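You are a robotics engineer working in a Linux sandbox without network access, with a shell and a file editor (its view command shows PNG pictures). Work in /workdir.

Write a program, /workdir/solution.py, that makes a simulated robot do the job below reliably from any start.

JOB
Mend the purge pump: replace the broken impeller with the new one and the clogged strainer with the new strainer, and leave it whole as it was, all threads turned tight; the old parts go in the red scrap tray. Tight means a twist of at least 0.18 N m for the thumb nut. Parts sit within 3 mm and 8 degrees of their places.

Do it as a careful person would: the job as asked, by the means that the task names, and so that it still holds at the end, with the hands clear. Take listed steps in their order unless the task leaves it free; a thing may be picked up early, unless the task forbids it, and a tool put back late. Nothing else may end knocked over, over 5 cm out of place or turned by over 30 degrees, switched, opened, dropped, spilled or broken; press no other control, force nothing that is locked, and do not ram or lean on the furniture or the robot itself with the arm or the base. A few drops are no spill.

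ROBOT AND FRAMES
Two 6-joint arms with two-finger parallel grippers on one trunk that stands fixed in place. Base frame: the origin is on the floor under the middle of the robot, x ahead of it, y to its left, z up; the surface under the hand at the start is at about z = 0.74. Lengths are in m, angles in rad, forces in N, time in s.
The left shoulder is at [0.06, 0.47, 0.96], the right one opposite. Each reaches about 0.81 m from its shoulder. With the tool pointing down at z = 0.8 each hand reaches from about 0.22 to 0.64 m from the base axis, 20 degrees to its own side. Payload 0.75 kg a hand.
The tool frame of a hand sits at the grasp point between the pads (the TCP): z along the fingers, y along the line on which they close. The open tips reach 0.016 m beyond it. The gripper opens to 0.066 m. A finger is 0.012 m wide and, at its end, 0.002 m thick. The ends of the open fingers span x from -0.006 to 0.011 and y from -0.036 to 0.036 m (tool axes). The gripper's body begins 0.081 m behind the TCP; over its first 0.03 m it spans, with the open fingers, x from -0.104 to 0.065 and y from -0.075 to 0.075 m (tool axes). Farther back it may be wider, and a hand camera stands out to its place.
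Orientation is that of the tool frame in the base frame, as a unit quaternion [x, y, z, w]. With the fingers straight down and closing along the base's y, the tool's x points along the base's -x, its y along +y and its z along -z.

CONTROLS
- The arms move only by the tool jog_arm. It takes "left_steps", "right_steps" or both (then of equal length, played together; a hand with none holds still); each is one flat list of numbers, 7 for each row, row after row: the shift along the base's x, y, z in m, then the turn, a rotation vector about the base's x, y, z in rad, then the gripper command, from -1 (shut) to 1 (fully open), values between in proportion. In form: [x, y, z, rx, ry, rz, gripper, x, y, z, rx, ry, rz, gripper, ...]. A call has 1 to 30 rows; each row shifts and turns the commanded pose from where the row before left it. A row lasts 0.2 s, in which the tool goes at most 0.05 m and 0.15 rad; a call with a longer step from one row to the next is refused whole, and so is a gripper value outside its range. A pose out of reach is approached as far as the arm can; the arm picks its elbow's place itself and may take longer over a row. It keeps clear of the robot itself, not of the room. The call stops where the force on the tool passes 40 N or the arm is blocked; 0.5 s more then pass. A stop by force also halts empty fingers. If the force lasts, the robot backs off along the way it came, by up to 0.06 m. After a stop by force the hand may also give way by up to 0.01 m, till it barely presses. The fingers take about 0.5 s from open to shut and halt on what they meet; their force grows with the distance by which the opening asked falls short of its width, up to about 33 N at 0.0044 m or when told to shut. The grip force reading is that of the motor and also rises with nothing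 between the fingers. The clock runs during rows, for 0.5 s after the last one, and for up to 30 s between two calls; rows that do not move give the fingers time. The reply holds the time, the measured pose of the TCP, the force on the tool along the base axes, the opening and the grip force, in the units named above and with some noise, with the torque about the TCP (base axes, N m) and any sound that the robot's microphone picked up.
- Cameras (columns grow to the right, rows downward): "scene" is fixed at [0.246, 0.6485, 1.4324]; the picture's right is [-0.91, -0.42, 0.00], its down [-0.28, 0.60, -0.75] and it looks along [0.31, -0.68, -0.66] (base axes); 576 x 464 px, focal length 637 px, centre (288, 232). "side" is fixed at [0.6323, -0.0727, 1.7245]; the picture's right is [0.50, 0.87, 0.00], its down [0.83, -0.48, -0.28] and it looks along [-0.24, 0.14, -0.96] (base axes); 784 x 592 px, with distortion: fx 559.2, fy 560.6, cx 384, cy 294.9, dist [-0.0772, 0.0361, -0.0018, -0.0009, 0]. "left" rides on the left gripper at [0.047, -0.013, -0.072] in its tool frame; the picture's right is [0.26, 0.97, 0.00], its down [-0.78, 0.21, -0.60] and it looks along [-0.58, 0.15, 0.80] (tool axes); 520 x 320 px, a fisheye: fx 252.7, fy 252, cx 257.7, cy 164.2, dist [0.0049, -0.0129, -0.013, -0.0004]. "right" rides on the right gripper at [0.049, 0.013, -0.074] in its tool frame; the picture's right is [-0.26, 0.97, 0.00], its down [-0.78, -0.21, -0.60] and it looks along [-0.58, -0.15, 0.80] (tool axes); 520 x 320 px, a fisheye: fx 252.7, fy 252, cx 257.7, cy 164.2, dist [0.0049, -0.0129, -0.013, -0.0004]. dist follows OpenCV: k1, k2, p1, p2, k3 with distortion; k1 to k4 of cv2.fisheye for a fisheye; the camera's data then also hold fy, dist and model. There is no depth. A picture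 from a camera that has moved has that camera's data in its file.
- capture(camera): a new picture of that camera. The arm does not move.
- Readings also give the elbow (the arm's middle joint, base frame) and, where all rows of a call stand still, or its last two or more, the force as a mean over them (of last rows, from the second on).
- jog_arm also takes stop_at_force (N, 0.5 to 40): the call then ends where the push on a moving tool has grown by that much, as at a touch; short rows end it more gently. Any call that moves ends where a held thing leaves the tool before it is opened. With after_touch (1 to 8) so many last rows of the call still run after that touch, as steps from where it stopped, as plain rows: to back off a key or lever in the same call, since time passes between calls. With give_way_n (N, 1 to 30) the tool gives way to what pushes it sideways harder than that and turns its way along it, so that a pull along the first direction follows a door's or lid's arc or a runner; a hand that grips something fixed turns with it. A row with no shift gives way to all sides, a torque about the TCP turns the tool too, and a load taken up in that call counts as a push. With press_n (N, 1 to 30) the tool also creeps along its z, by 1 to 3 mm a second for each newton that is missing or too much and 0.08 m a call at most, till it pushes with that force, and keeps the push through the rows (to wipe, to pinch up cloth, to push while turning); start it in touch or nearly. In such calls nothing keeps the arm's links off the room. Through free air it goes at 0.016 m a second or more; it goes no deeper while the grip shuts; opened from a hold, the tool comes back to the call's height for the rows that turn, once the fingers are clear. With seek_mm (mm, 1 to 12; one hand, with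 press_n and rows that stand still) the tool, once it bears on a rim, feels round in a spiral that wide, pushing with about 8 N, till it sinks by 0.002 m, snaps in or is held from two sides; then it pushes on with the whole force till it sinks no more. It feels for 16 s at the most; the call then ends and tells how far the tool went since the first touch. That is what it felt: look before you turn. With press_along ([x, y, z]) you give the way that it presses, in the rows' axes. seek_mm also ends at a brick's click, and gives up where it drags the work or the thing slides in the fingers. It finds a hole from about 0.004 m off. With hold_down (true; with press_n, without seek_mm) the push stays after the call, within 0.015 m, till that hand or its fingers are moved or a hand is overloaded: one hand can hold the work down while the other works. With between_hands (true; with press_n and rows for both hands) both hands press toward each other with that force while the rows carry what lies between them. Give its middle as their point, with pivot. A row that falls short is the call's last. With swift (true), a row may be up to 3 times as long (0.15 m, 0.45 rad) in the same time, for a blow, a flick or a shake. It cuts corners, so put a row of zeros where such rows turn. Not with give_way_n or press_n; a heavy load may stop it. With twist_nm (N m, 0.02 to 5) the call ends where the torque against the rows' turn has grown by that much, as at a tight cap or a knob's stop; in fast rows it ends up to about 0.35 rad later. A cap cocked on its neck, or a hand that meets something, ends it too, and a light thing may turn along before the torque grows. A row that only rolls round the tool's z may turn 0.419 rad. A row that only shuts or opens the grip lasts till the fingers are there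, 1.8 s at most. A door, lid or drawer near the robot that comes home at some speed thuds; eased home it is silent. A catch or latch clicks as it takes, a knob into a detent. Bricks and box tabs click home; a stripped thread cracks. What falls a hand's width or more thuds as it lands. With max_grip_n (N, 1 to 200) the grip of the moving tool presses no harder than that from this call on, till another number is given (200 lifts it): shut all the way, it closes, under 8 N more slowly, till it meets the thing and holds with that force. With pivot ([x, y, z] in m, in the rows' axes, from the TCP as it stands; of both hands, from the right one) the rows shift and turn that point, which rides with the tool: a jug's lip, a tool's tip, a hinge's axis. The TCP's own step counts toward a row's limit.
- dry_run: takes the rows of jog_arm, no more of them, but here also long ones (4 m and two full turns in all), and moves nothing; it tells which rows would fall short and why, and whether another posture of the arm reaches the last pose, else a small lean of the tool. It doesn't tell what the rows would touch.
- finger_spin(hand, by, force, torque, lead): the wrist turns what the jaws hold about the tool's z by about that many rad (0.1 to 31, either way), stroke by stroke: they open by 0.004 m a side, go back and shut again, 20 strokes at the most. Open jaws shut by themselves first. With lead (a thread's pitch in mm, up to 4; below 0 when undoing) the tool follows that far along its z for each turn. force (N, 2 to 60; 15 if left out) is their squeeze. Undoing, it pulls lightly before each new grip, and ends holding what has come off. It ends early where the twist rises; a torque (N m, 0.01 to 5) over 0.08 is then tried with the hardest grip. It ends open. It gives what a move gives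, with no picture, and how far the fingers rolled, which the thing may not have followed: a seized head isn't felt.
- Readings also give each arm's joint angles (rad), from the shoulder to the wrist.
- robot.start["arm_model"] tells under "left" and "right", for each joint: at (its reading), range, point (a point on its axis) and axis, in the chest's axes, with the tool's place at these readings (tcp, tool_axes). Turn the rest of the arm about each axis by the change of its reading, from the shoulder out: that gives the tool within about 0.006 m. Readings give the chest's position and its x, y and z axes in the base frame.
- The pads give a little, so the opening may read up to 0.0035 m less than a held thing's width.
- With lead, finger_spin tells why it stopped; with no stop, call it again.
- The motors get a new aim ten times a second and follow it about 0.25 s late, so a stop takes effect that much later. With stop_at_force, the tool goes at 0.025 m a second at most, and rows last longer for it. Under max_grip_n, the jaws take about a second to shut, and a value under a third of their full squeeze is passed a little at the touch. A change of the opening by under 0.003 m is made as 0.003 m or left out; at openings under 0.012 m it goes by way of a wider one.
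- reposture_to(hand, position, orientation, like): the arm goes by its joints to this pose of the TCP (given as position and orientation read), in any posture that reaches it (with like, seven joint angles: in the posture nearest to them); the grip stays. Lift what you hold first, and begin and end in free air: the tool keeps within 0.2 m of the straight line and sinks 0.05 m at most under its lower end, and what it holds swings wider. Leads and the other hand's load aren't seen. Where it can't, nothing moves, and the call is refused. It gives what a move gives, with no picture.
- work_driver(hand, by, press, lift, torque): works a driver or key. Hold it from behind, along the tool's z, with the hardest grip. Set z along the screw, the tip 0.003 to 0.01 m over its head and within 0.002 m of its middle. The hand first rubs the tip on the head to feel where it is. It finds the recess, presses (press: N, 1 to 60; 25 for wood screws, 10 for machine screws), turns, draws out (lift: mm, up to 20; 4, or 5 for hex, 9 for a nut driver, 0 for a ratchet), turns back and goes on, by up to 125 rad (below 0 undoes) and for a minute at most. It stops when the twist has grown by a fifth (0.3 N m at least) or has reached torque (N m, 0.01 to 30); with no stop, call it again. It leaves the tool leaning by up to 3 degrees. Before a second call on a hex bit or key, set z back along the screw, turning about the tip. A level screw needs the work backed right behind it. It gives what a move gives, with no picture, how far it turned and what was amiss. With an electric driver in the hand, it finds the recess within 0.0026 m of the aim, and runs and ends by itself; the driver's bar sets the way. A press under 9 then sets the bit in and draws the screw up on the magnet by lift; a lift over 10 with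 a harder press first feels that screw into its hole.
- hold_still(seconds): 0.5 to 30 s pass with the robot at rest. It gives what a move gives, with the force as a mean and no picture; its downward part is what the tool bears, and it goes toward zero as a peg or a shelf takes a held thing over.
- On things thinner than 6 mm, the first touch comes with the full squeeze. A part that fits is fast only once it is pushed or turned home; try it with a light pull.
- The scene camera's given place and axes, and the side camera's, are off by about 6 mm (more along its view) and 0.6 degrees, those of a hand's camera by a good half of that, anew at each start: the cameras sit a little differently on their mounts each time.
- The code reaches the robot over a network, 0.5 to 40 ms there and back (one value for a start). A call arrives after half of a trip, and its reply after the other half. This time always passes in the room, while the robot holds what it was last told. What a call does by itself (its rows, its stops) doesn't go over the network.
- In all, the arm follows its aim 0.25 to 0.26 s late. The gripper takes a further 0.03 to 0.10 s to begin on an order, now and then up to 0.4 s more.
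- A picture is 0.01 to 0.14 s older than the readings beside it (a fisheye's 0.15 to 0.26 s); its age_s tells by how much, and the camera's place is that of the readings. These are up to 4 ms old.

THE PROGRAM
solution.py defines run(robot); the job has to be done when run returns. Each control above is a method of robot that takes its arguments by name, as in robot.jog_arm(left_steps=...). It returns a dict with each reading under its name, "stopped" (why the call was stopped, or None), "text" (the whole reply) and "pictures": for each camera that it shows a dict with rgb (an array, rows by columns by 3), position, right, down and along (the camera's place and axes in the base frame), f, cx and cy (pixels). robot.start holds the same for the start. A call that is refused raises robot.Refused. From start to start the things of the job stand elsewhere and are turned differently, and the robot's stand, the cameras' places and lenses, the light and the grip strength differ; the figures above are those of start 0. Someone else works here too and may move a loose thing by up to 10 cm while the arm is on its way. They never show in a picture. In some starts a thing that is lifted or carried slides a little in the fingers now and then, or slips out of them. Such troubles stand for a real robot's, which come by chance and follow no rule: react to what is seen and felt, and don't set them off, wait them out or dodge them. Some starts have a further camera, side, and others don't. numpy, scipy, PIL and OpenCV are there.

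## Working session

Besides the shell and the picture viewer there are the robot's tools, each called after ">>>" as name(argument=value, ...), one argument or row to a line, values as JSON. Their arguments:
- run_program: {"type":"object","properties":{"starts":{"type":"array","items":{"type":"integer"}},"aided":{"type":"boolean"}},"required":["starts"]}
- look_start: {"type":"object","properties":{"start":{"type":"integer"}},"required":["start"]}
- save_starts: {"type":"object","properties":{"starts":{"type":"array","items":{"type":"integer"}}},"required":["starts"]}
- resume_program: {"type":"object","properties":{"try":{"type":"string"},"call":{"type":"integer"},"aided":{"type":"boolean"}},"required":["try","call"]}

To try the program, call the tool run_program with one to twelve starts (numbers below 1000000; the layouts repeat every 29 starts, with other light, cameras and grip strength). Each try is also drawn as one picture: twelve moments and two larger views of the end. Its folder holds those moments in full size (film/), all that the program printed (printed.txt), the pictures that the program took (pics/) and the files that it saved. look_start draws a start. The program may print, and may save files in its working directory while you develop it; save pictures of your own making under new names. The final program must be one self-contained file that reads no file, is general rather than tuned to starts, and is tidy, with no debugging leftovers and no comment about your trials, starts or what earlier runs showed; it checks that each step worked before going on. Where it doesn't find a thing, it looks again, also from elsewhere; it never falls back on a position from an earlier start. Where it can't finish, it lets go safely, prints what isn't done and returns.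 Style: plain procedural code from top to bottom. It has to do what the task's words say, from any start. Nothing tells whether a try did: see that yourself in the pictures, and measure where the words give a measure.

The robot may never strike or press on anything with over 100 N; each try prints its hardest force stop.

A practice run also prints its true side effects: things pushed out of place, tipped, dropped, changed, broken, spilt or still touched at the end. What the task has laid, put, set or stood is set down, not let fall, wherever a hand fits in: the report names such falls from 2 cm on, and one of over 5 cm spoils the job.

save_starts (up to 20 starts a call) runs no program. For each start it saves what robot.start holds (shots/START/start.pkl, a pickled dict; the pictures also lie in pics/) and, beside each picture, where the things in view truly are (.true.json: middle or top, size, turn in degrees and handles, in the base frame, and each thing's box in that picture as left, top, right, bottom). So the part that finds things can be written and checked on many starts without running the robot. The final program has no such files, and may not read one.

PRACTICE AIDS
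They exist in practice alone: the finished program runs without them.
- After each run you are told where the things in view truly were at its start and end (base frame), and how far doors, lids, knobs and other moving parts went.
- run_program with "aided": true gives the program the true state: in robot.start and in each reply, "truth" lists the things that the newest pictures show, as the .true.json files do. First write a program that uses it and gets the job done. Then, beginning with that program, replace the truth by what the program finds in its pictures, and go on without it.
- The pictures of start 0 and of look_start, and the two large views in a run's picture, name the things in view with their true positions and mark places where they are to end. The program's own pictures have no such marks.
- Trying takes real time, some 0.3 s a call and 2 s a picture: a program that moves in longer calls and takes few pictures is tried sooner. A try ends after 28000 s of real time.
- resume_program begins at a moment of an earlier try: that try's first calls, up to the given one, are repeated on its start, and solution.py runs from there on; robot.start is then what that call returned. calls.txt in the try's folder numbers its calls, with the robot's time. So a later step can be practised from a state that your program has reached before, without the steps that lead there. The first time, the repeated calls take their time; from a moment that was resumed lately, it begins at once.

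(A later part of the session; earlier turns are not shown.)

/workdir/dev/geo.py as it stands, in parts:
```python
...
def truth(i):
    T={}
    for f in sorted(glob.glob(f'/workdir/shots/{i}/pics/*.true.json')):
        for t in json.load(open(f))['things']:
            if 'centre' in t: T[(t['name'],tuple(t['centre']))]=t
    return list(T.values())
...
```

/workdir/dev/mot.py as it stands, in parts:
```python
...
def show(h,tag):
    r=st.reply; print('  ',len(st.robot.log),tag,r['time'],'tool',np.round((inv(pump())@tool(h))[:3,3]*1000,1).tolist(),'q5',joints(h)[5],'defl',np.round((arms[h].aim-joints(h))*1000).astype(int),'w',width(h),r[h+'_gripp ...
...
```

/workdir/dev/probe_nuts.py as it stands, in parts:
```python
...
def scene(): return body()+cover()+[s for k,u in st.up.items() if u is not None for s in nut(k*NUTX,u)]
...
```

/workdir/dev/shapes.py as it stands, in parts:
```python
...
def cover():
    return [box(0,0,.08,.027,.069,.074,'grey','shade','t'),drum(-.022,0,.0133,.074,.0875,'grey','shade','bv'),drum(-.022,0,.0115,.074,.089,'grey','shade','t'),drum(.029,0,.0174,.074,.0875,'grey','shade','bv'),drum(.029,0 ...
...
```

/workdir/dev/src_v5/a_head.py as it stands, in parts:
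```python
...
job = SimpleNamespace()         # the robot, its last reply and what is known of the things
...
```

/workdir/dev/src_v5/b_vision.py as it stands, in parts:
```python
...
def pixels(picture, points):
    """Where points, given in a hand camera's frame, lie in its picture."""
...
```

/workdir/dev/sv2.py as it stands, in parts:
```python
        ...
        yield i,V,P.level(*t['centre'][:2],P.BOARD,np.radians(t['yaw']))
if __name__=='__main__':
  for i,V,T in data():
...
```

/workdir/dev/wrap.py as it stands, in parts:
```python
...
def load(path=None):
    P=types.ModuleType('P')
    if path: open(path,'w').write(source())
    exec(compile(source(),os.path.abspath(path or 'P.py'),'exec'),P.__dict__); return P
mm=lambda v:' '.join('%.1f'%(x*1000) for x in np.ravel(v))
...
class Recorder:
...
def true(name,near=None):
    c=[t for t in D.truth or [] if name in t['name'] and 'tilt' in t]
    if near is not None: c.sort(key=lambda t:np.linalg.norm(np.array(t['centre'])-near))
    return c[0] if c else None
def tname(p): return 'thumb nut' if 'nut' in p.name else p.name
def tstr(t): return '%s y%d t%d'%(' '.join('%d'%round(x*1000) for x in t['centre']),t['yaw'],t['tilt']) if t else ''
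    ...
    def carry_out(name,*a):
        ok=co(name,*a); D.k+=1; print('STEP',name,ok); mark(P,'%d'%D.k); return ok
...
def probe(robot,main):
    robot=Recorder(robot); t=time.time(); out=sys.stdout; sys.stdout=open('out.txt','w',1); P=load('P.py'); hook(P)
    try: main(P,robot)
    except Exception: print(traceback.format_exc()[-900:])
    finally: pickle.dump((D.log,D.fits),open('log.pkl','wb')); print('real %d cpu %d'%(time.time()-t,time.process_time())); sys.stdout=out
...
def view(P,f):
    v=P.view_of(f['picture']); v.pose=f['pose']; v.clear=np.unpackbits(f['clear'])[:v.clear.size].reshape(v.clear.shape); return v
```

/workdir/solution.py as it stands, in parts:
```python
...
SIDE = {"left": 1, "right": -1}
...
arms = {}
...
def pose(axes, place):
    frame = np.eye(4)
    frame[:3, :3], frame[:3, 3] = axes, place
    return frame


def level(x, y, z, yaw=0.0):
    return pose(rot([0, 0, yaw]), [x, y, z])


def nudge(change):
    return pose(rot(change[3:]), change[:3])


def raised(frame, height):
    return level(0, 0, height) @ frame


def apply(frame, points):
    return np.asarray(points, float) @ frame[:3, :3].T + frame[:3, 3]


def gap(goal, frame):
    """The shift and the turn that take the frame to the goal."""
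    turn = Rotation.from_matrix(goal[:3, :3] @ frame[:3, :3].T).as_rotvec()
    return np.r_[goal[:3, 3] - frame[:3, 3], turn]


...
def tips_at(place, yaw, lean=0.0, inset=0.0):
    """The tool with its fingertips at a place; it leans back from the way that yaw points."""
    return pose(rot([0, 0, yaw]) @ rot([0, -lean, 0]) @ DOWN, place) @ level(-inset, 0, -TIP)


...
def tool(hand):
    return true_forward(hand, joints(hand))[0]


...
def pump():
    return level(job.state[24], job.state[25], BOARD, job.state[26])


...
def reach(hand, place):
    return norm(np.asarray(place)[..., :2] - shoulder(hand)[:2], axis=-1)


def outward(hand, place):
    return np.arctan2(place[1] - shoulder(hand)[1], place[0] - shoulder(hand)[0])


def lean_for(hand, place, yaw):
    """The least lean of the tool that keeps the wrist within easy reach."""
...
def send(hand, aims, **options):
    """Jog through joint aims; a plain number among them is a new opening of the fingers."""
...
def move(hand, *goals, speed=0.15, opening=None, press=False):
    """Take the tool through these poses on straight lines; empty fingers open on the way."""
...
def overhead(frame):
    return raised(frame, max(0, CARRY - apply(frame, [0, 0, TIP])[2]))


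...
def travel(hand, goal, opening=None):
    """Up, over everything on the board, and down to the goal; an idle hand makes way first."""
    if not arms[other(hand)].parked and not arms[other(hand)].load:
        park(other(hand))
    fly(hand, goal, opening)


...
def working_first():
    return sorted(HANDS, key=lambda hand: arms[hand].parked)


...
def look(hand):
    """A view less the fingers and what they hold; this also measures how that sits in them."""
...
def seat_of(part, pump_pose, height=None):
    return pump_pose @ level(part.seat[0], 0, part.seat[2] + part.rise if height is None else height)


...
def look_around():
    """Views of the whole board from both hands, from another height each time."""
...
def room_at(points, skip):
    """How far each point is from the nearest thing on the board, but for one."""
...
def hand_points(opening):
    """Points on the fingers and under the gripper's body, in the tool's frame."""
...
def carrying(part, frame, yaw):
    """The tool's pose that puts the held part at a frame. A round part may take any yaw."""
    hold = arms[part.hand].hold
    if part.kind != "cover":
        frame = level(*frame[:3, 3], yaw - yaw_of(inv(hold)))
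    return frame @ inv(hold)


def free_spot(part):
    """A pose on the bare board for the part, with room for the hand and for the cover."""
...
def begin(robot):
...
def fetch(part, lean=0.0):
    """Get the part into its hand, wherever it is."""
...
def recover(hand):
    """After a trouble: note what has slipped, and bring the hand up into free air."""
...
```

View /workdir/dev/show.png

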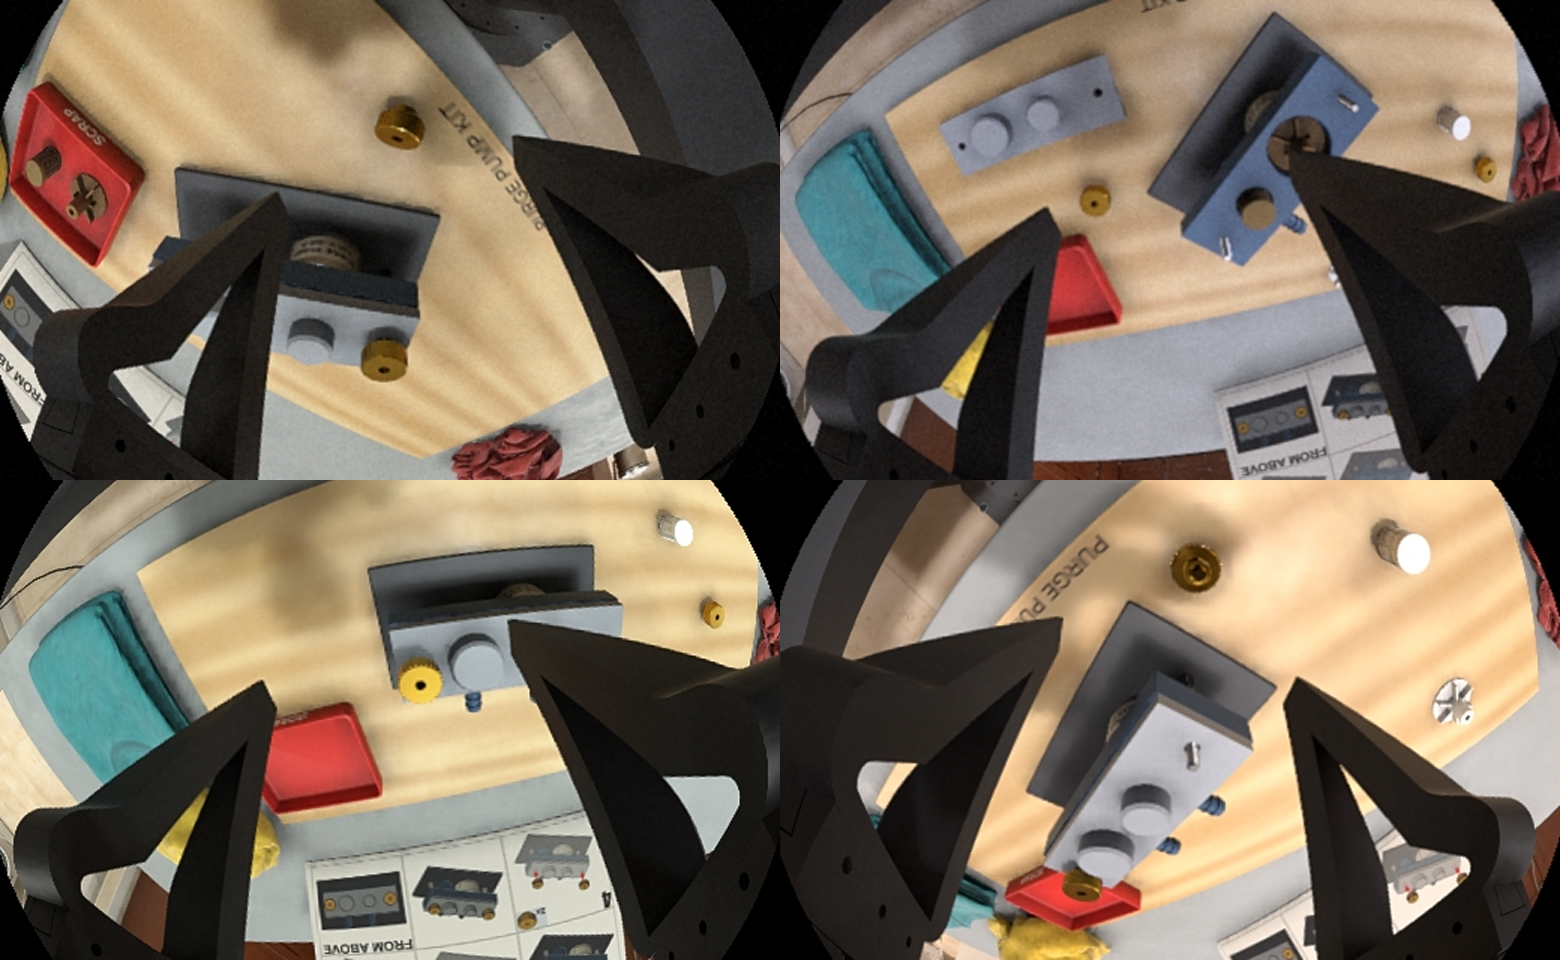

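```bash
cd /workdir; python3 - <<'EOF'
import json,glob
f=glob.glob('/workdir/shots/3/pics/*side.true.json')+glob.glob('/workdir/shots/3/pics/*scene.true.json')+glob.glob('/workdir/shots/3/*.true.json')
d=json.load(open(f[0])); print([t for t in (d if isinstance(d,list) else d['things']) if 'strainer' in t['name'] or 'nut' in t['name']][:2])
EOF
cat > dev/probe_drop.py <<'EOF'
import sys; sys.path.insert(0,'/workdir/dev')
from wrap import *
def main(P,robot):
    k=int(os.getcwd().split('start')[-1]); R=np.random.default_rng(k); j=P.job; count=[0]
    P.begin(robot); P.carry_out('find',P.get_bearings); P.carry_out('reach',P.bring_within_reach)
    def pack(v): return dict(picture=v.picture,pose=v.pose,clear=np.packbits(v.clear),wood=v.wood)
    def record(part,last):
        V=P.look_around(); T=[t for v in V for t in v.picture['truth'] if tname(part) in t['name'] and 'tilt' in t]
        if part.kind=='nut':
            o=[n for n in j.nuts if n is not part][0]; po=(P.seat_of(o,P.pump()) if o.where=='pump' else o.pose)[:2,3]
            T=[t for t in T if np.linalg.norm(t['centre'][:2]-po)>.018]
        if not T: print('DROP',part.name,'unseen'); part.where='gone'; part.pose=np.eye(4); return None
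        t=T[0]; c=np.array(t['centre']); hand=min(P.HANDS,key=lambda h:P.reach(h,c)); C=[]
        if c[2]>.7 and P.reach(hand,c)<.76 and c[0]>.22:
            yaw=P.outward(hand,c); place=c-[0,0,.01]
            for back,turn in ((.125,0),(.07,0),(.125,1.2*P.SIDE[hand])):
                g=P.tips_at(place,yaw+turn,.6*P.lean_for(hand,place,yaw))@P.level(.02,0,-back)
                while P.room_at(P.apply(g,P.hand_points(P.OPEN)),part).min()<.012: g=P.raised(g,.01)
                P.travel(hand,g,P.OPEN); C.append(P.look(hand))
        count[0]+=1; t=true(tname(part),c) or t
        pickle.dump(dict(name=part.name,truth=t,last=last,far=[pack(v) for v in V],near=[pack(v) for v in C],job={a:b for a,b in vars(j).items() if a not in('robot','view','reply')},arms=P.arms),open(f'drop_{count[0]}.pkl','wb'))
        q=P.apply(P.inv(P.pump()),t['centre']); print('DROP',count[0],part.name,'from',mm(last[:3,3]),'to',tstr(t),'in pump',mm(q))
        part.where='board'; part.pose=P.level(*c[:2],max(P.BOARD,c[2]-.013),np.radians(t['yaw']))@P.level(-part.shape[0].middle[0],0,0)
        if t['tilt']<8 and np.linalg.norm(q[:2]-[0 if part.kind=='cover' else part.seat[0],0])<.008 and q[2]<.093-.012*(part.kind=='cover'): part.where='pump'
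        return t
    def drop(part,mode):
        P.fetch(part); h=part.hand; T=P.tool(h); top=P.overhead(T)
        if mode=='lift': P.move(h,P.raised(T,R.uniform(.3,1)*(top[2,3]-T[2,3])),speed=.1)
        else:
            if mode=='board': f=P.free_spot(part)
            elif mode=='tray': f=j.tray.pose@P.level(*R.uniform(-.04,.04,2),0)
            else: f=P.pump()@P.level(R.uniform(-.07,.07),R.uniform(-.04,.04),0)
            g=P.overhead(P.carrying(part,f,P.outward(h,f[:3,3])))
            if part.kind!='cover': g=g@P.nudge(np.r_[0,0,0,R.normal(size=2)*.2,0])
            P.travel(h,g)
        last=P.tool(h)@P.arms[h].hold; P.send(h,[part.width+.006]); P.arms[h].held=None; part.where='gone'
        return record(part,last)
    def safe(f,*a):
        try: return f(*a)
        except (P.Trouble,robot.Refused) as e:
            print('Trouble',e)
            for h in P.working_first(): P.recover(h)
            for p in j.parts:
                if p.where=='lost': p.where='gone'
    def several(part,modes):
        for m in modes:
            t=safe(drop,part,m)
            if not t or t['tilt']>8 or (part.where!='pump' and t['centre'][2]>.765) or j.reply['time']>800: break
    for nut in j.nuts: several(nut,[R.choice(['lift','board','board']),'board'])
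    if k%2: several(j.cover,['lift' if k%4==1 else 'pump'])
    if j.cover.where=='pump': safe(P.lay_aside,j.cover)
    free=j.cover.where=='board' and np.linalg.norm(P.gap(j.cover.pose,P.pump())[:2])>.07
    for part in (j.old if free else [])+j.new:
        if j.reply['time']>850: break
        several(part,[R.choice(['lift','lift','pump','tray'] if part.where=='pump' else ['board','board','pump']),'board'])
def run(robot): probe(robot,main)
EOF
cp dev/probe_drop.py solution.py
```

```text
[{'name': 'new strainer', 'centre': [0.373, 0.224, 0.763], 'size': [0.024, 0.024, 0.028], 'yaw': 51.0, 'tilt': 0, 'foot_top_z': [0.749, 0.777], 'box': [528, 424, 548, 443]}, {'name': 'thumb nut', 'centre': [0.368, 0.068, 0.832], 'size': [0.026, 0.026, 0.019], 'yaw': -72.0, 'tilt': 0, 'foot_top_z': [0.823, 0.842], 'box': [480, 318, 500, 338]}]
```

>>> run_program(
  starts=[0,1,2,4,5,7,9,10,11,12],
  aided=true,
)

```text
start 0: the program ran to its end; ended at 538 s after 313 calls; force stops 0; side effects: none; picture: runs/023_start0/film.png
truly, at the start (base frame, m): purge pump body middle [0.377, 0.006, 0.793], turned -70.0 degrees; new impeller middle [0.442, 0.201, 0.762], turned -112.0 degrees; new strainer middle [0.416, -0.16, 0.763], turned -87.0 degrees; pump cover middle [0.377, 0.006, 0.826], turned -70.0 degrees; thumb nut middle [0.355, 0.068, 0.832], turned -70.0 degrees; thumb nut middle [0.399, -0.056, 0.832], turned -70.0 degrees; red scrap tray top [0.557, -0.109, 0.753], turned 28.0 degrees; purge pump parts board middle [0.43, -0.02, 0.744], turned -90.0 degrees; red scrap tray middle [0.557, -0.109, 0.761], turned 28.0 degrees; folded teal t-shirt middle [0.373, -0.458, 0.771], turned -89.0 degrees; folded teal t-shirt middle [0.367, -0.452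, 0.75], turned -91.0 degrees; red long-sleeved top middle [0.5, 0.398, 0.768], its own corners (two of the hem, then the upper outer ends) [[0.513, 0.314, 0.744], [0.469, 0.323, 0.741], [0.427, 0.402, 0.755], [0.498, 0.458, 0.755]], the middle of its top edge [0.419, 0.419, 0.753], 15% lying open
truly, at the end (base frame, m): purge pump body middle [0.379, 0.005, 0.793], turned -70.0 degrees; new impeller middle [0.444, 0.2, 0.762], turned -112.0 degrees; new strainer middle [0.418, -0.161, 0.763], turned -87.0 degrees; pump cover middle [0.541, 0.182, 0.76], turned -92.0 degrees; thumb nut middle [0.318, 0.281, 0.758], turned -29.0 degrees; thumb nut middle [0.403, -0.295, 0.758], turned -60.0 degrees; broken impeller middle [0.372, 0.026, 0.816], turned -70.0 degrees; clogged strainer middle [0.389, -0.022, 0.817], turned -70.0 degrees; red scrap tray top [0.559, -0.111, 0.753], turned 28.0 degrees; red long-sleeved top middle [0.5, 0.398, 0.768], its own corners (two of the hem, then the upper outer ends) [[0.513, 0.314, 0.744], [0.469, 0.323, 0.741], [0.427, 0.402, 0.755], [0.498, 0.458, 0.755]], the middle of its top edge [0.419, 0.419, 0.753], 15% lying open; folded teal t-shirt middle [0.373, -0.458, 0.771], turned -89.0 degrees; purge pump parts board middle [0.432, -0.021, 0.744], turned -90.0 degrees; folded teal t-shirt middle [0.367, -0.452, 0.75], turned -91.0 degrees; red scrap tray middle [0.559, -0.111, 0.761], turned 28.0 degrees; purge pump leaflet middle [0.804, -0.003, 0.873], turned -99.0 degrees; yellow t-shirt middle [0.594, -0.445, 0.769], its own corners (two of the hem, then the upper outer ends) [[0.642, -0.465, 0.742], [0.576, -0.459, 0.741], [0.508, -0.465, 0.741], [0.659, -0.407, 0.741]], the middle of its top edge [0.539, -0.43, 0.762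], 20% lying open

start 1: the program ran to its end; ended at 589 s after 361 calls; force stops 0; side effects: none; picture: runs/023_start1/film.png
truly, at the start (base frame, m): purge pump body middle [0.417, 0.065, 0.793], turned -51.0 degrees; new impeller middle [0.467, 0.254, 0.762], turned -109.0 degrees; new strainer middle [0.413, 0.226, 0.763], turned -175.0 degrees; pump cover middle [0.417, 0.065, 0.826], turned -51.0 degrees; thumb nut middle [0.375, 0.116, 0.832], turned -51.0 degrees; thumb nut middle [0.458, 0.013, 0.832], turned -51.0 degrees; red scrap tray top [0.5, -0.155, 0.753], turned -90.0 degrees; purge pump parts board middle [0.43, 0.08, 0.744], turned -90.0 degrees; red scrap tray middle [0.5, -0.155, 0.761], turned -90.0 degrees; folded teal t-shirt middle [0.373, -0.358, 0.771], turned -89.0 degrees; folded teal t-shirt middle [0.367, -0.353, 0.75], turned -91.0 degrees
truly, at the end (base frame, m): purge pump body middle [0.369, 0.004, 0.793], turned -49.0 degrees; new impeller middle [0.468, 0.254, 0.762], turned -109.0 degrees; new strainer middle [0.414, 0.226, 0.763], turned -175.0 degrees; pump cover middle [0.328, 0.253, 0.76], turned -93.0 degrees; thumb nut middle [0.463, 0.298, 0.758], turned 93.0 degrees; thumb nut middle [0.3, -0.164, 0.758], turned -120.0 degrees; broken impeller middle [0.354, 0.02, 0.816], turned -49.0 degrees; clogged strainer middle [0.388, -0.018, 0.817], turned -48.0 degrees; red scrap tray top [0.502, -0.155, 0.753], turned -90.0 degrees; purge pump parts board middle [0.431, 0.08, 0.744], turned -90.0 degrees; folded teal t-shirt middle [0.373, -0.358, 0.771], turned -89.0 degrees; folded teal t-shirt middle [0.367, -0.353, 0.75], turned -91.0 degrees; red long-sleeved top middle [0.5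, 0.498, 0.768], its own corners (two of the hem, then the upper outer ends) [[0.513, 0.414, 0.744], [0.469, 0.423, 0.741], [0.427, 0.502, 0.755], [0.498, 0.558, 0.755]], the middle of its top edge [0.419, 0.519, 0.753], 15% lying open; yellow t-shirt middle [0.593, -0.345, 0.769], its own corners (two of the hem, then the upper outer ends) [[0.642, -0.365, 0.742], [0.576, -0.36, 0.741], [0.508, -0.365, 0.741], [0.659, -0.307, 0.741]], the middle of its top edge [0.539, -0.33, 0.762], 20% lying open; red scrap tray middle [0.502, -0.155, 0.761], turned -90.0 degrees

start 2: the program ran to its end; ended at 544 s after 328 calls; force stops 0; side effects: none; picture: runs/023_start2/film.png
truly, at the start (base frame, m): purge pump body middle [0.349, -0.078, 0.793], turned -76.0 degrees; new impeller middle [0.485, 0.022, 0.762], turned 127.0 degrees; new strainer middle [0.371, 0.106, 0.763], turned -143.0 degrees; pump cover middle [0.349, -0.078, 0.826], turned -76.0 degrees; thumb nut middle [0.333, -0.014, 0.832], turned -76.0 degrees; thumb nut middle [0.365, -0.142, 0.832], turned -76.0 degrees; red scrap tray top [0.524, -0.115, 0.753], turned 88.0 degrees; purge pump parts board middle [0.43, -0.07, 0.744], turned -90.0 degrees; red scrap tray middle [0.524, -0.115, 0.761], turned 88.0 degrees; folded teal t-shirt middle [0.373, -0.508, 0.771], turned -89.0 degrees; folded teal t-shirt middle [0.367, -0.502, 0.75], turned -91.0 degrees; red long-sleeved top middle [0.5, 0.348, 0.768], its own corners (two of the hem, then the upper outer ends) [[0.513, 0.264, 0.744], [0.469, 0.273, 0.741], [0.427, 0.352, 0.755], [0.498, 0.408, 0.755]], the middle of its top edge [0.419, 0.369, 0.753], 15% lying open
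truly, at the end (base frame, m): purge pump body middle [0.352, -0.079, 0.793], turned -75.0 degrees; new impeller middle [0.486, 0.021, 0.762], turned 128.0 degrees; new strainer middle [0.372, 0.105, 0.763], turned -143.0 degrees; pump cover middle [0.387, -0.299, 0.76], turned -15.0 degrees; thumb nut middle [0.467, 0.187, 0.758], turned -163.0 degrees; thumb nut middle [0.531, -0.321, 0.762], turned 104.0 degrees; broken impeller middle [0.346, -0.058, 0.816], turned -75.0 degrees; clogged strainer middle [0.359, -0.107, 0.817], turned -75.0 degrees; red scrap tray top [0.526, -0.116, 0.753], turned 88.0 degrees; folded teal t-shirt middle [0.373, -0.508, 0.771], turned -89.0 degrees; folded teal t-shirt middle [0.367, -0.502, 0.75], turned -91.0 degrees; red scrap tray middle [0.526, -0.116, 0.761], turned 88.0 degrees; purge pump parts board middle [0.432, -0.071, 0.744], turned -90.0 degrees; yellow t-shirt middle [0.594, -0.495, 0.769], its own corners (two of the hem, then the upper outer ends) [[0.642, -0.515, 0.742], [0.576, -0.509, 0.741], [0.508, -0.515, 0.741], [0.659, -0.457, 0.741]], the middle of its top edge [0.539, -0.48, 0.762], 20% lying open; red long-sleeved top middle [0.5, 0.348, 0.768], its own corners (two of the hem, then the upper outer ends) [[0.513, 0.264, 0.744], [0.469, 0.273, 0.741], [0.427, 0.352, 0.755], [0.498, 0.408, 0.755]], the middle of its top edge [0.419, 0.369, 0.753], 15% lying open; purge pump leaflet middle [0.823, -0.117, 0.873], turned -88.0 degrees

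start 4: the program ran to its end; ended at 464 s after 273 calls; force stops 0; side effects: none; picture: runs/023_start4/film.png
truly, at the start (base frame, m): purge pump body middle [0.397, -0.006, 0.793], turned -97.0 degrees; new impeller middle [0.547, 0.239, 0.762], turned -50.0 degrees; new strainer middle [0.339, 0.178, 0.763], turned -176.0 degrees; pump cover middle [0.397, -0.006, 0.826], turned -97.0 degrees; thumb nut middle [0.405, 0.06, 0.832], turned -97.0 degrees; thumb nut middle [0.389, -0.071, 0.832], turned -97.0 degrees; red scrap tray top [0.5, -0.205, 0.753], turned -90.0 degrees; purge pump parts board middle [0.43, 0.03, 0.744], turned -90.0 degrees; red scrap tray middle [0.5, -0.205, 0.761], turned -90.0 degrees; folded teal t-shirt middle [0.373, -0.408, 0.771], turned -89.0 degrees; folded teal t-shirt middle [0.367, -0.403, 0.75], turned -91.0 degrees
truly, at the end (base frame, m): purge pump body middle [0.398, -0.006, 0.793], turned -96.0 degrees; new impeller middle [0.548, 0.238, 0.762], turned -50.0 degrees; new strainer middle [0.34, 0.177, 0.763], turned -176.0 degrees; pump cover middle [0.336, -0.199, 0.76], turned -60.0 degrees; thumb nut middle [0.523, 0.335, 0.762], turned -165.0 degrees; thumb nut middle [0.556, -0.082, 0.762], turned 18.0 degrees; red scrap tray top [0.503, -0.206, 0.753], turned -92.0 degrees; red scrap tray middle [0.503, -0.206, 0.761], turned -92.0 degrees; folded teal t-shirt middle [0.367, -0.403, 0.75], turned -91.0 degrees; folded teal t-shirt middle [0.373, -0.408, 0.771], turned -89.0 degrees; purge pump parts board middle [0.431, 0.029, 0.744], turned -90.0 degrees; yellow t-shirt middle [0.593, -0.395, 0.769], its own corners (two of the hem, then the upper outer ends) [[0.642, -0.415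, 0.742], [0.576, -0.41, 0.741], [0.508, -0.415, 0.741], [0.659, -0.357, 0.741]], the middle of its top edge [0.539, -0.38, 0.762], 20% lying open; red long-sleeved top middle [0.5, 0.448, 0.768], its own corners (two of the hem, then the upper outer ends) [[0.513, 0.364, 0.744], [0.469, 0.373, 0.741], [0.427, 0.452, 0.755], [0.498, 0.508, 0.755]], the middle of its top edge [0.419, 0.469, 0.753], 15% lying open

start 5: the program ran to its end; ended at 554 s after 329 calls; force stops 0; side effects: none; picture: runs/023_start5/film.png
truly, at the start (base frame, m): purge pump body middle [0.398, 0.094, 0.793], turned -96.0 degrees; new impeller middle [0.541, 0.189, 0.762], turned 143.0 degrees; new strainer middle [0.38, 0.256, 0.763], turned -84.0 degrees; pump cover middle [0.398, 0.094, 0.826], turned -96.0 degrees; thumb nut middle [0.405, 0.16, 0.832], turned -96.0 degrees; thumb nut middle [0.391, 0.028, 0.832], turned -96.0 degrees; red scrap tray top [0.5, -0.155, 0.753], turned -90.0 degrees; purge pump parts board middle [0.43, 0.08, 0.744], turned -90.0 degrees; red scrap tray middle [0.5, -0.155, 0.761], turned -90.0 degrees; folded teal t-shirt middle [0.373, -0.358, 0.771], turned -89.0 degrees; folded teal t-shirt middle [0.367, -0.352, 0.75], turned -91.0 degrees
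truly, at the end (base frame, m): purge pump body middle [0.383, 0.05, 0.793], turned -95.0 degrees; new impeller middle [0.542, 0.189, 0.762], turned 143.0 degrees; new strainer middle [0.381, 0.256, 0.763], turned -84.0 degrees; pump cover middle [0.253, 0.064, 0.763], turned -111.0 degrees; thumb nut middle [0.37, 0.361, 0.758], turned 161.0 degrees; thumb nut middle [0.356, -0.217, 0.762], turned -23.0 degrees; broken impeller middle [0.385, 0.072, 0.816], turned -95.0 degrees; clogged strainer middle [0.38, 0.021, 0.817], turned -94.0 degrees; red scrap tray top [0.501, -0.155, 0.753], turned -90.0 degrees; purge pump parts board middle [0.431, 0.08, 0.744], turned -90.0 degrees; folded teal t-shirt middle [0.373, -0.358, 0.771], turned -89.0 degrees; folded teal t-shirt middle [0.367, -0.352, 0.75], turned -91.0 degrees; red scrap tray middle [0.501, -0.155, 0.761], turned -90.0 degrees; yellow t-shirt middle [0.594, -0.345, 0.769], its own corners (two of the hem, then the upper outer ends) [[0.642, -0.365, 0.742], [0.576, -0.359, 0.741], [0.508, -0.365, 0.741], [0.659, -0.307, 0.741]], the middle of its top edge [0.539, -0.33, 0.762], 20% lying open

start 7: the program ran to its end; ended at 542 s after 318 calls; force stops 0; side effects: pp nut1 on the floor; pp nut1 was dropped, not set down; pp cover was dropped, not set down; pp nut0 was dropped, not set down; picture: runs/023_start7/film.png
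truly, at the start (base frame, m): purge pump body middle [0.438, 0.047, 0.793], turned -94.0 degrees; new impeller middle [0.568, 0.121, 0.762], turned -21.0 degrees; new strainer middle [0.412, 0.285, 0.763], turned -132.0 degrees; pump cover middle [0.438, 0.047, 0.826], turned -94.0 degrees; thumb nut middle [0.443, 0.113, 0.832], turned -94.0 degrees; thumb nut middle [0.433, -0.019, 0.832], turned -94.0 degrees; red scrap tray top [0.5, -0.155, 0.753], turned -90.0 degrees; red scrap tray middle [0.5, -0.155, 0.761], turned -90.0 degrees; folded teal t-shirt middle [0.373, -0.358, 0.771], turned -89.0 degrees; purge pump parts board middle [0.43, 0.08, 0.744], turned -90.0 degrees; folded teal t-shirt middle [0.367, -0.353, 0.75], turned -91.0 degrees; red long-sleeved top middle [0.5, 0.498, 0.768], its own corners (two of the hem, then the upper outer ends) [[0.513, 0.414, 0.744], [0.469, 0.423, 0.741], [0.427, 0.502, 0.755], [0.498, 0.558, 0.755]], the middle of its top edge [0.419, 0.519, 0.753], 15% lying open; yellow t-shirt middle [0.593, -0.345, 0.769], its own corners (two of the hem, then the upper outer ends) [[0.642, -0.365, 0.742], [0.576, -0.36, 0.741], [0.508, -0.365, 0.741], [0.659, -0.307, 0.741]], the middle of its top edge [0.539, -0.33, 0.762], 20% lying open
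truly, at the end (base frame, m): purge pump body middle [0.403, 0.031, 0.793], turned -93.0 degrees; new impeller middle [0.569, 0.12, 0.762], turned -21.0 degrees; new strainer middle [0.413, 0.284, 0.763], turned -132.0 degrees; pump cover middle [0.295, -0.03, 0.76], turned -91.0 degrees; thumb nut middle [0.351, 0.213, 0.76], turned 115.0 degrees; thumb nut middle [0.11, -0.335, 0.013], turned 123.0 degrees; broken impeller middle [0.403, 0.054, 0.816], turned -93.0 degrees; clogged strainer middle [0.402, 0.003, 0.817], turned -92.0 degrees; red scrap tray top [0.501, -0.156, 0.753], turned -90.0 degrees; purge pump parts board middle [0.431, 0.079, 0.744], turned -90.0 degrees; red scrap tray middle [0.501, -0.156, 0.761], turned -90.0 degrees; red long-sleeved top middle [0.5, 0.498, 0.768], its own corners (two of the hem, then the upper outer ends) [[0.513, 0.414, 0.744], [0.469, 0.423, 0.741], [0.427, 0.502, 0.755], [0.498, 0.558, 0.755]], the middle of its top edge [0.419, 0.519, 0.753], 15% lying open; folded teal t-shirt middle [0.373, -0.358, 0.771], turned -89.0 degrees; folded teal t-shirt middle [0.367, -0.353, 0.75], turned -91.0 degrees

start 9: the program ran to its end; ended at 570 s after 342 calls; force stops 0; side effects: none; picture: runs/023_start9/film.png
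truly, at the start (base frame, m): purge pump body middle [0.442, -0.044, 0.793], turned -76.0 degrees; new impeller middle [0.577, -0.013, 0.762], turned -95.0 degrees; new strainer middle [0.436, 0.181, 0.763], turned 74.0 degrees; pump cover middle [0.442, -0.044, 0.826], turned -76.0 degrees; thumb nut middle [0.426, 0.02, 0.832], turned -76.0 degrees; thumb nut middle [0.458, -0.108, 0.832], turned -76.0 degrees; red scrap tray top [0.55, -0.255, 0.753], turned -90.0 degrees; purge pump parts board middle [0.48, -0.02, 0.744], turned -90.0 degrees; red scrap tray middle [0.55, -0.255, 0.761], turned -90.0 degrees; red long-sleeved top middle [0.55, 0.398, 0.768], its own corners (two of the hem, then the upper outer ends) [[0.563, 0.314, 0.744], [0.519, 0.323, 0.741], [0.477, 0.402, 0.755], [0.548, 0.458, 0.755]], the middle of its top edge [0.469, 0.419, 0.753], 15% lying open; folded teal t-shirt middle [0.423, -0.458, 0.771], turned -89.0 degrees; folded teal t-shirt middle [0.416, -0.453, 0.75], turned -91.0 degrees
truly, at the end (base frame, m): purge pump body middle [0.413, -0.012, 0.793], turned -72.0 degrees; new impeller middle [0.578, -0.014, 0.762], turned -95.0 degrees; new strainer middle [0.437, 0.18, 0.763], turned 74.0 degrees; pump cover middle [0.382, -0.235, 0.76], turned -87.0 degrees; thumb nut middle [0.384, 0.094, 0.762], turned -167.0 degrees; thumb nut middle [0.46, -0.196, 0.758], turned -65.0 degrees; broken impeller middle [0.406, 0.008, 0.816], turned -72.0 degrees; clogged strainer middle [0.421, -0.039, 0.817], turned -72.0 degrees; red scrap tray top [0.551, -0.256, 0.753], turned -90.0 degrees; red scrap tray middle [0.551, -0.256, 0.761], turned -90.0 degrees; folded teal t-shirt middle [0.416, -0.453, 0.75], turned -91.0 degrees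; folded teal t-shirt middle [0.423, -0.458, 0.771], turned -89.0 degrees; purge pump parts board middle [0.481, -0.021, 0.744], turned -90.0 degrees; yellow t-shirt middle [0.643, -0.445, 0.769], its own corners (two of the hem, then the upper outer ends) [[0.692, -0.465, 0.742], [0.626, -0.46, 0.741], [0.558, -0.465, 0.741], [0.709, -0.407, 0.741]], the middle of its top edge [0.589, -0.43, 0.762], 20% lying open; red long-sleeved top middle [0.55, 0.398, 0.768], its own corners (two of the hem, then the upper outer ends) [[0.563, 0.314, 0.744], [0.519, 0.323, 0.741], [0.477, 0.402, 0.755], [0.548, 0.458, 0.755]], the middle of its top edge [0.469, 0.419, 0.753], 15% lying open

start 10: the program ran to its end; ended at 468 s after 284 calls; force stops 0; side effects: none; picture: runs/023_start10/film.png
truly, at the start (base frame, m): purge pump body middle [0.42, 0.0, 0.793], turned -83.0 degrees; new impeller middle [0.512, 0.153, 0.762], turned -34.0 degrees; new strainer middle [0.369, 0.147, 0.763], turned 112.0 degrees; pump cover middle [0.42, 0.0, 0.826], turned -83.0 degrees; thumb nut middle [0.412, 0.066, 0.832], turned -83.0 degrees; thumb nut middle [0.428, -0.065, 0.832], turned -83.0 degrees; red scrap tray top [0.5, -0.205, 0.753], turned -90.0 degrees; red scrap tray middle [0.5, -0.205, 0.761], turned -90.0 degrees; purge pump parts board middle [0.43, 0.03, 0.744], turned -90.0 degrees; folded teal t-shirt middle [0.373, -0.408, 0.771], turned -89.0 degrees; folded teal t-shirt middle [0.367, -0.403, 0.75], turned -91.0 degrees; yellow t-shirt middle [0.593, -0.395, 0.769], its own corners (two of the hem, then the upper outer ends) [[0.642, -0.415, 0.742], [0.576, -0.41, 0.741], [0.508, -0.415, 0.741], [0.659, -0.357, 0.741]], the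 middle of its top edge [0.539, -0.38, 0.762], 20% lying open; red long-sleeved top middle [0.5, 0.448, 0.768], its own corners (two of the hem, then the upper outer ends) [[0.513, 0.364, 0.744], [0.469, 0.373, 0.741], [0.427, 0.452, 0.755], [0.498, 0.508, 0.755]], the middle of its top edge [0.419, 0.469, 0.753], 15% lying open
truly, at the end (base frame, m): purge pump body middle [0.422, 0.0, 0.793], turned -83.0 degrees; new impeller middle [0.513, 0.152, 0.762], turned -34.0 degrees; new strainer middle [0.37, 0.146, 0.763], turned 112.0 degrees; pump cover middle [0.33, -0.178, 0.76], turned -75.0 degrees; thumb nut middle [0.494, 0.233, 0.758], turned 91.0 degrees; thumb nut middle [0.329, -0.022, 0.762], turned -84.0 degrees; broken impeller middle [0.419, 0.022, 0.816], turned -83.0 degrees; clogged strainer middle [0.425, -0.029, 0.817], turned -82.0 degrees; red scrap tray top [0.501, -0.206, 0.753], turned -90.0 degrees; red scrap tray middle [0.501, -0.206, 0.761], turned -90.0 degrees; folded teal t-shirt middle [0.367, -0.403, 0.75], turned -91.0 degrees; folded teal t-shirt middle [0.373, -0.408, 0.771], turned -89.0 degrees; purge pump parts board middle [0.431, 0.029, 0.744], turned -90.0 degrees; red long-sleeved top middle [0.5, 0.448, 0.768], its own corners (two of the hem, then the upper outer ends) [[0.513, 0.364, 0.744], [0.469, 0.373, 0.741], [0.427, 0.452, 0.755], [0.498, 0.508, 0.755]], the middle of its top edge [0.419, 0.469, 0.753], 15% lying open; yellow t-shirt middle [0.593, -0.395, 0.769], its own corners (two of the hem, then the upper outer ends) [[0.642, -0.415, 0.742], [0.576, -0.41, 0.741], [0.508, -0.415, 0.741], [0.659, -0.357, 0.741]], the middle of its top edge [0.539, -0.38, 0.762], 20% lying open

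start 11: the program ran to its end; ended at 598 s after 361 calls; force stops 0; side effects: pp nut1 was dropped, not set down; pp cover was dropped, not set down; pp nut0 was dropped, not set down; picture: runs/023_start11/film.png
truly, at the start (base frame, m): purge pump body middle [0.407, 0.0, 0.793], turned -71.0 degrees; new impeller middle [0.562, 0.057, 0.762], turned 26.0 degrees; new strainer middle [0.394, 0.179, 0.763], turned -108.0 degrees; pump cover middle [0.407, 0.0, 0.826], turned -71.0 degrees; thumb nut middle [0.386, 0.062, 0.832], turned -71.0 degrees; thumb nut middle [0.428, -0.063, 0.832], turned -71.0 degrees; red scrap tray top [0.499, -0.256, 0.753], turned -90.0 degrees; red scrap tray middle [0.499, -0.256, 0.761], turned -90.0 degrees; purge pump parts board middle [0.431, -0.02, 0.744], turned -90.0 degrees; red long-sleeved top middle [0.5, 0.398, 0.768], its own corners (two of the hem, then the upper outer ends) [[0.513, 0.314, 0.744], [0.469, 0.323, 0.741], [0.427, 0.402, 0.755], [0.498, 0.458, 0.755]], the middle of its top edge [0.419, 0.419, 0.753], 15% lying open; folded teal t-shirt middle [0.373, -0.458, 0.771], turned -89.0 degrees; folded teal t-shirt middle [0.367, -0.452, 0.75], turned -91.0 degrees; yellow t-shirt middle [0.594, -0.445, 0.769], its own corners (two of the hem, then the upper outer ends) [[0.642, -0.465, 0.742], [0.576, -0.459, 0.741], [0.508, -0.465, 0.741], [0.659, -0.407, 0.741]], the middle of its top edge [0.539, -0.43, 0.762], 20% lying open
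truly, at the end (base frame, m): purge pump body middle [0.408, -0.001, 0.793], turned -71.0 degrees; new impeller middle [0.564, 0.057, 0.762], turned 27.0 degrees; new strainer middle [0.396, 0.179, 0.763], turned -108.0 degrees; pump cover middle [0.165, -0.09, 0.057], turned -115.0 degrees; thumb nut middle [0.452, 0.182, 0.758], turned 5.0 degrees; thumb nut middle [0.392, -0.164, 0.762], turned 99.0 degrees; broken impeller middle [0.401, 0.019, 0.816], turned -71.0 degrees; clogged strainer middle [0.417, -0.028, 0.817], turned -71.0 degrees; red scrap tray top [0.501, -0.255, 0.753], turned -90.0 degrees; folded teal t-shirt middle [0.373, -0.458, 0.771], turned -89.0 degrees; folded teal t-shirt middle [0.367, -0.452, 0.75], turned -91.0 degrees; red long-sleeved top middle [0.5, 0.398, 0.768], its own corners (two of the hem, then the upper outer ends) [[0.513, 0.314, 0.744], [0.469, 0.323, 0.741], [0.427, 0.402, 0.755], [0.498, 0.458, 0.755]], the middle of its top edge [0.419, 0.419, 0.753], 15% lying open; purge pump parts board middle [0.432, -0.02, 0.744], turned -90.0 degrees; red scrap tray middle [0.501, -0.255, 0.761], turned -90.0 degrees; yellow t-shirt middle [0.594, -0.445, 0.769], its own corners (two of the hem, then the upper outer ends) [[0.642, -0.465, 0.742], [0.576, -0.459, 0.741], [0.508, -0.465, 0.741], [0.659, -0.407, 0.741]], the middle of its top edge [0.539, -0.43, 0.762], 20% lying open

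start 12: the program ran to its end; ended at 594 s after 355 calls; force stops 0; side effects: none; picture: runs/023_start12/film.png
truly, at the start (base frame, m): purge pump body middle [0.424, 0.036, 0.793], turned -46.0 degrees; new impeller middle [0.51, 0.279, 0.762], turned 0.0 degrees; new strainer middle [0.293, 0.079, 0.763], turned -176.0 degrees; pump cover middle [0.424, 0.036, 0.826], turned -46.0 degrees; thumb nut middle [0.378, 0.083, 0.832], turned -46.0 degrees; thumb nut middle [0.47, -0.011, 0.832], turned -46.0 degrees; red scrap tray top [0.45, -0.155, 0.753], turned -90.0 degrees; purge pump parts board middle [0.38, 0.08, 0.744], turned -90.0 degrees; red scrap tray middle [0.45, -0.155, 0.761], turned -90.0 degrees; folded teal t-shirt middle [0.323, -0.358, 0.771], turned -89.0 degrees; folded teal t-shirt middle [0.317, -0.352, 0.75], turned -91.0 degrees; yellow t-shirt middle [0.544, -0.345, 0.769], its own corners (two of the hem, then the upper outer ends) [[0.592, -0.365, 0.742], [0.526, -0.359, 0.741], [0.458, -0.365, 0.741], [0.609, -0.307, 0.741]], the middle of its top edge [0.489, -0.33, 0.762], 20% lying open
truly, at the end (base frame, m): purge pump body middle [0.396, 0.028, 0.793], turned -82.0 degrees; new impeller middle [0.511, 0.279, 0.762], turned 0.0 degrees; new strainer middle [0.294, 0.079, 0.763], turned -176.0 degrees; pump cover middle [0.373, 0.276, 0.76], turned -135.0 degrees; thumb nut middle [0.421, 0.194, 0.758], turned 58.0 degrees; thumb nut middle [0.304, -0.153, 0.76], turned 111.0 degrees; broken impeller middle [0.393, 0.05, 0.816], turned -82.0 degrees; clogged strainer middle [0.401, 0.0, 0.817], turned -81.0 degrees; purge pump parts board middle [0.381, 0.08, 0.744], turned -90.0 degrees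; red long-sleeved top middle [0.45, 0.498, 0.768], its own corners (two of the hem, then the upper outer ends) [[0.463, 0.414, 0.744], [0.419, 0.423, 0.741], [0.377, 0.502, 0.755], [0.448, 0.558, 0.755]], the middle of its top edge [0.369, 0.519, 0.753], 15% lying open; folded teal t-shirt middle [0.323, -0.358, 0.771], turned -89.0 degrees; folded teal t-shirt middle [0.317, -0.352, 0.75], turned -91.0 degrees; yellow t-shirt middle [0.544, -0.345, 0.769], its own corners (two of the hem, then the upper outer ends) [[0.592, -0.365, 0.742], [0.526, -0.359, 0.741], [0.458, -0.365, 0.741], [0.609, -0.307, 0.741]], the middle of its top edge [0.489, -0.33, 0.762], 20% lying open; red scrap tray middle [0.451, -0.156, 0.761], turned -90.0 degrees; purge pump leaflet middle [0.79, 0.14, 0.873], turned -98.0 degrees
```

```bash
cd /workdir; for d in runs/023_start*; do echo "== ${d##*start}"; grep -E "^DROP|^Trouble|Error|^  !" $d/out.txt | cut -c1-170; done; tail -12 runs/023_start0/out.txt | cut -c1-160
```

```text
== 0
DROP 1 left nut from 357.2 232.1 875.6 to 318 281 758 y-29 t180 in pump -278.1 37.9 9.0
DROP 2 right nut from 441.7 -251.3 875.2 to 508 -215 758 y-17 t0 in pump 252.1 41.1 9.0
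  ! 267 None ['heard: thud']
DROP 3 right nut from 435.5 -253.9 874.3 to 403 -295 758 y-60 t180 in pump 290.0 -85.3 9.0
KeyError: None
== 1
  ! 174 None ['heard: thud']
DROP 1 left nut from 498.8 328.7 877.6 to 463 298 758 y93 t180 in pump -146.4 273.2 9.0
  ! 277 None ['heard: thud']
DROP 2 right nut from 370.5 -172.2 878.7 to 300 -164 758 y-120 t180 in pump 75.3 -164.4 9.0
DROP 3 cover from 351.2 22.5 859.0 to 369 3 826 y-49 t0 in pump 3.5 1.3 77.0
KeyError: None
== 10
  ! 135 None ['heard: thud']
DROP 1 left nut from 437.9 238.5 874.3 to 494 233 758 y91 t180 in pump -219.6 101.7 9.0
DROP 2 right nut from 315.3 -23.1 874.1 to 329 -22 762 y-84 t90 in pump 6.1 -98.9 13.0
KeyError: None
== 11
DROP 1 left nut from 383.9 64.1 863.0 to 385 62 838 y126 t0 in pump -64.5 -0.8 89.0
  ! 166 None ['heard: thud']
DROP 2 left nut from 463.4 223.3 875.2 to 451 181 758 y5 t180 in pump -153.8 102.2 9.0
DROP 3 right nut from 434.7 -60.4 855.6 to 430 -62 838 y73 t0 in pump 66.7 -3.2 89.0
  ! 311 None ['heard: thud']
DROP 4 right nut from 410.5 -160.6 877.2 to 392 -164 762 y99 t90 in pump 149.1 -71.8 13.0
  ! 349 None ['heard: thud']
DROP 5 cover from 393.1 16.1 869.2 to 165 -90 57 y-115 t180 in pump 4.0 -260.1 -692.0
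KeyError: None
== 12
  ! 162 None ['heard: thud']
DROP 1 left nut from 468.9 198.7 877.8 to 420 194 758 y58 t180 in pump -160.2 44.4 9.0
DROP 2 right nut from 406.0 -38.1 859.8 to 405 -37 838 y18 t0 in pump 64.8 -2.0 89.0
  ! 310 None ['heard: thud']
DROP 3 right nut from 295.3 -155.7 873.9 to 304 -153 760 y111 t47 in pump 166.3 -118.5 11.0
KeyError: None
== 2
  ! 137 None ['heard: thud']
DROP 1 left nut from 420.4 175.0 875.1 to 466 187 758 y-163 t180 in pump -229.6 178.1 9.0
DROP 2 right nut from 369.8 -142.9 857.3 to 368 -143 838 y114 t0 in pump 65.5 -1.8 89.0
  ! 282 None ['heard: thud']
DROP 3 right nut from 533.8 -245.8 879.4 to 531 -321 762 y104 t90 in pump 279.4 109.3 13.0
KeyError: None
== 4
DROP 1 left nut from 427.7 243.1 877.9 to 523 336 762 y-165 t90 in pump -350.0 89.3 13.0
  ! 228 None ['heard: thud']
DROP 2 right nut from 410.4 -151.1 877.8 to 556 -82 762 y18 t90 in pump 62.9 160.4 13.0
KeyError: None
== 5
  ! 160 None ['heard: thud']
DROP 1 left nut from 342.0 326.0 878.8 to 370 361 758 y161 t180 in pump -308.1 -44.9 9.0
DROP 2 right nut from 377.5 -174.3 876.0 to 356 -217 762 y-23 t90 in pump 266.3 -0.2 13.0
DROP 3 cover from 380.7 73.6 860.6 to 253 64 763 y-111 t130 in pump -3.6 -130.5 14.0
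KeyError: None
== 7
  ! 156 None ['heard: thud']
DROP 1 left nut from 346.9 222.1 875.7 to 351 213 760 y115 t47 in pump -178.5 -56.6 11.0
DROP 2 right nut from 375.9 -171.2 874.9 to 299 -123 762 y174 t90 in pump 158.5 -94.7 13.0
  ! 299 None ['heard: thud']
DROP 3 cover from 352.6 -13.9 872.2 to 295 -30 760 y-91 t180 in pump 67.4 -101.1 11.0
KeyError: None
== 9
  ! 162 None ['heard: thud']
DROP 1 left nut from 514.6 222.8 873.2 to 384 94 762 y-167 t90 in pump -108.0 7.3 13.0
  ! 262 None ['heard: thud']
DROP 2 right nut from 482.4 -161.8 874.8 to 460 -196 758 y-65 t180 in pump 190.4 -4.6 9.0
DROP 3 cover from 417.5 -40.0 868.1 to 413 -12 826 y-72 t0 in pump 1.2 4.1 77.0
KeyError: None
                                                                                      ~~~~~~~~~~~^^^^^^
  File "/workdir/runs/023_start0/P.py", line 1006, in yaw_on_pump
    return outward(part.hand, apply(pump(), part.seat))
  File "/workdir/runs/023_start0/P.py", line 192, in outward
    return np.arctan2(place[1] - shoulder(hand)[1], place[0] - shoulder(hand)[0])
                                 ~~~~~~~~^^^^^^
  File "/workdir/runs/023_start0/P.py", line 184, in shoulder
    return arms[hand].model.point[1]
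           ~~~~^^^^^^
KeyError: None

real 1113 cpu 26
```

```bash
cd /workdir; cat > dev/dd.py <<'EOF'
import sys; sys.path.insert(0,'/workdir/dev')
from wrap import *
P=load()
def drops(pat='023_*'):
    for f in sorted(glob.glob(f'/workdir/runs/{pat}/drop_*.pkl')):
        d=pickle.load(open(f,'rb')); vars(P.job).update(d['job']); P.arms.update(d['arms'])
        for k in('far','near'):
            V=[]
            for x in d[k]: v=view(P,x); v.wood=x['wood']; V.append(v)
            d[k]=V
        d['part']=[p for p in P.job.parts if p.name==d['name']][0]; d['id']=f.split('start')[-1].replace('/drop_','.')[:-4]; d['c']=np.array(d['truth']['centre'])
        yield types.SimpleNamespace(**d)
def crop(im,v,c,f,h=90):
    u=((P.pixels(v.picture,P.apply(P.inv(v.pose),c))+.5)*f).astype(int); im=cv2.copyMakeBorder(im,h,h,h,h,0); u=np.clip(u,0,[520*f-1,320*f-1]).astype(int); return im[u[1]:u[1]+2*h,u[0]:u[0]+2*h].copy()
def sheet(ims,n):
    ims=ims+[0*ims[0]]*(-len(ims)%n); cv2.imwrite('/workdir/dev/show.png',np.vstack([np.hstack(ims[i:i+n]) for i in range(0,len(ims),n)])[...,::-1])
def label(im,s): cv2.putText(im,s,(2,12),0,.42,(0,0,0),3); cv2.putText(im,s,(2,12),0,.42,(255,255,255),1); return im
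if __name__=='__main__':
    ims=[]
    for d in drops():
        if 'nut' in d.name and d.c[2]<.8:
            for v in d.near[:2]: ims.append(label(crop(cv2.resize(v.picture['rgb'],None,fx=2.5,fy=2.5,interpolation=cv2.INTER_CUBIC),v,d.c,2.5,80),'%s t%d'%(d.id,d.truth['tilt'])))
    sheet(ims,8)
EOF
python3 dev/dd.py
```

```text
(no output)
```

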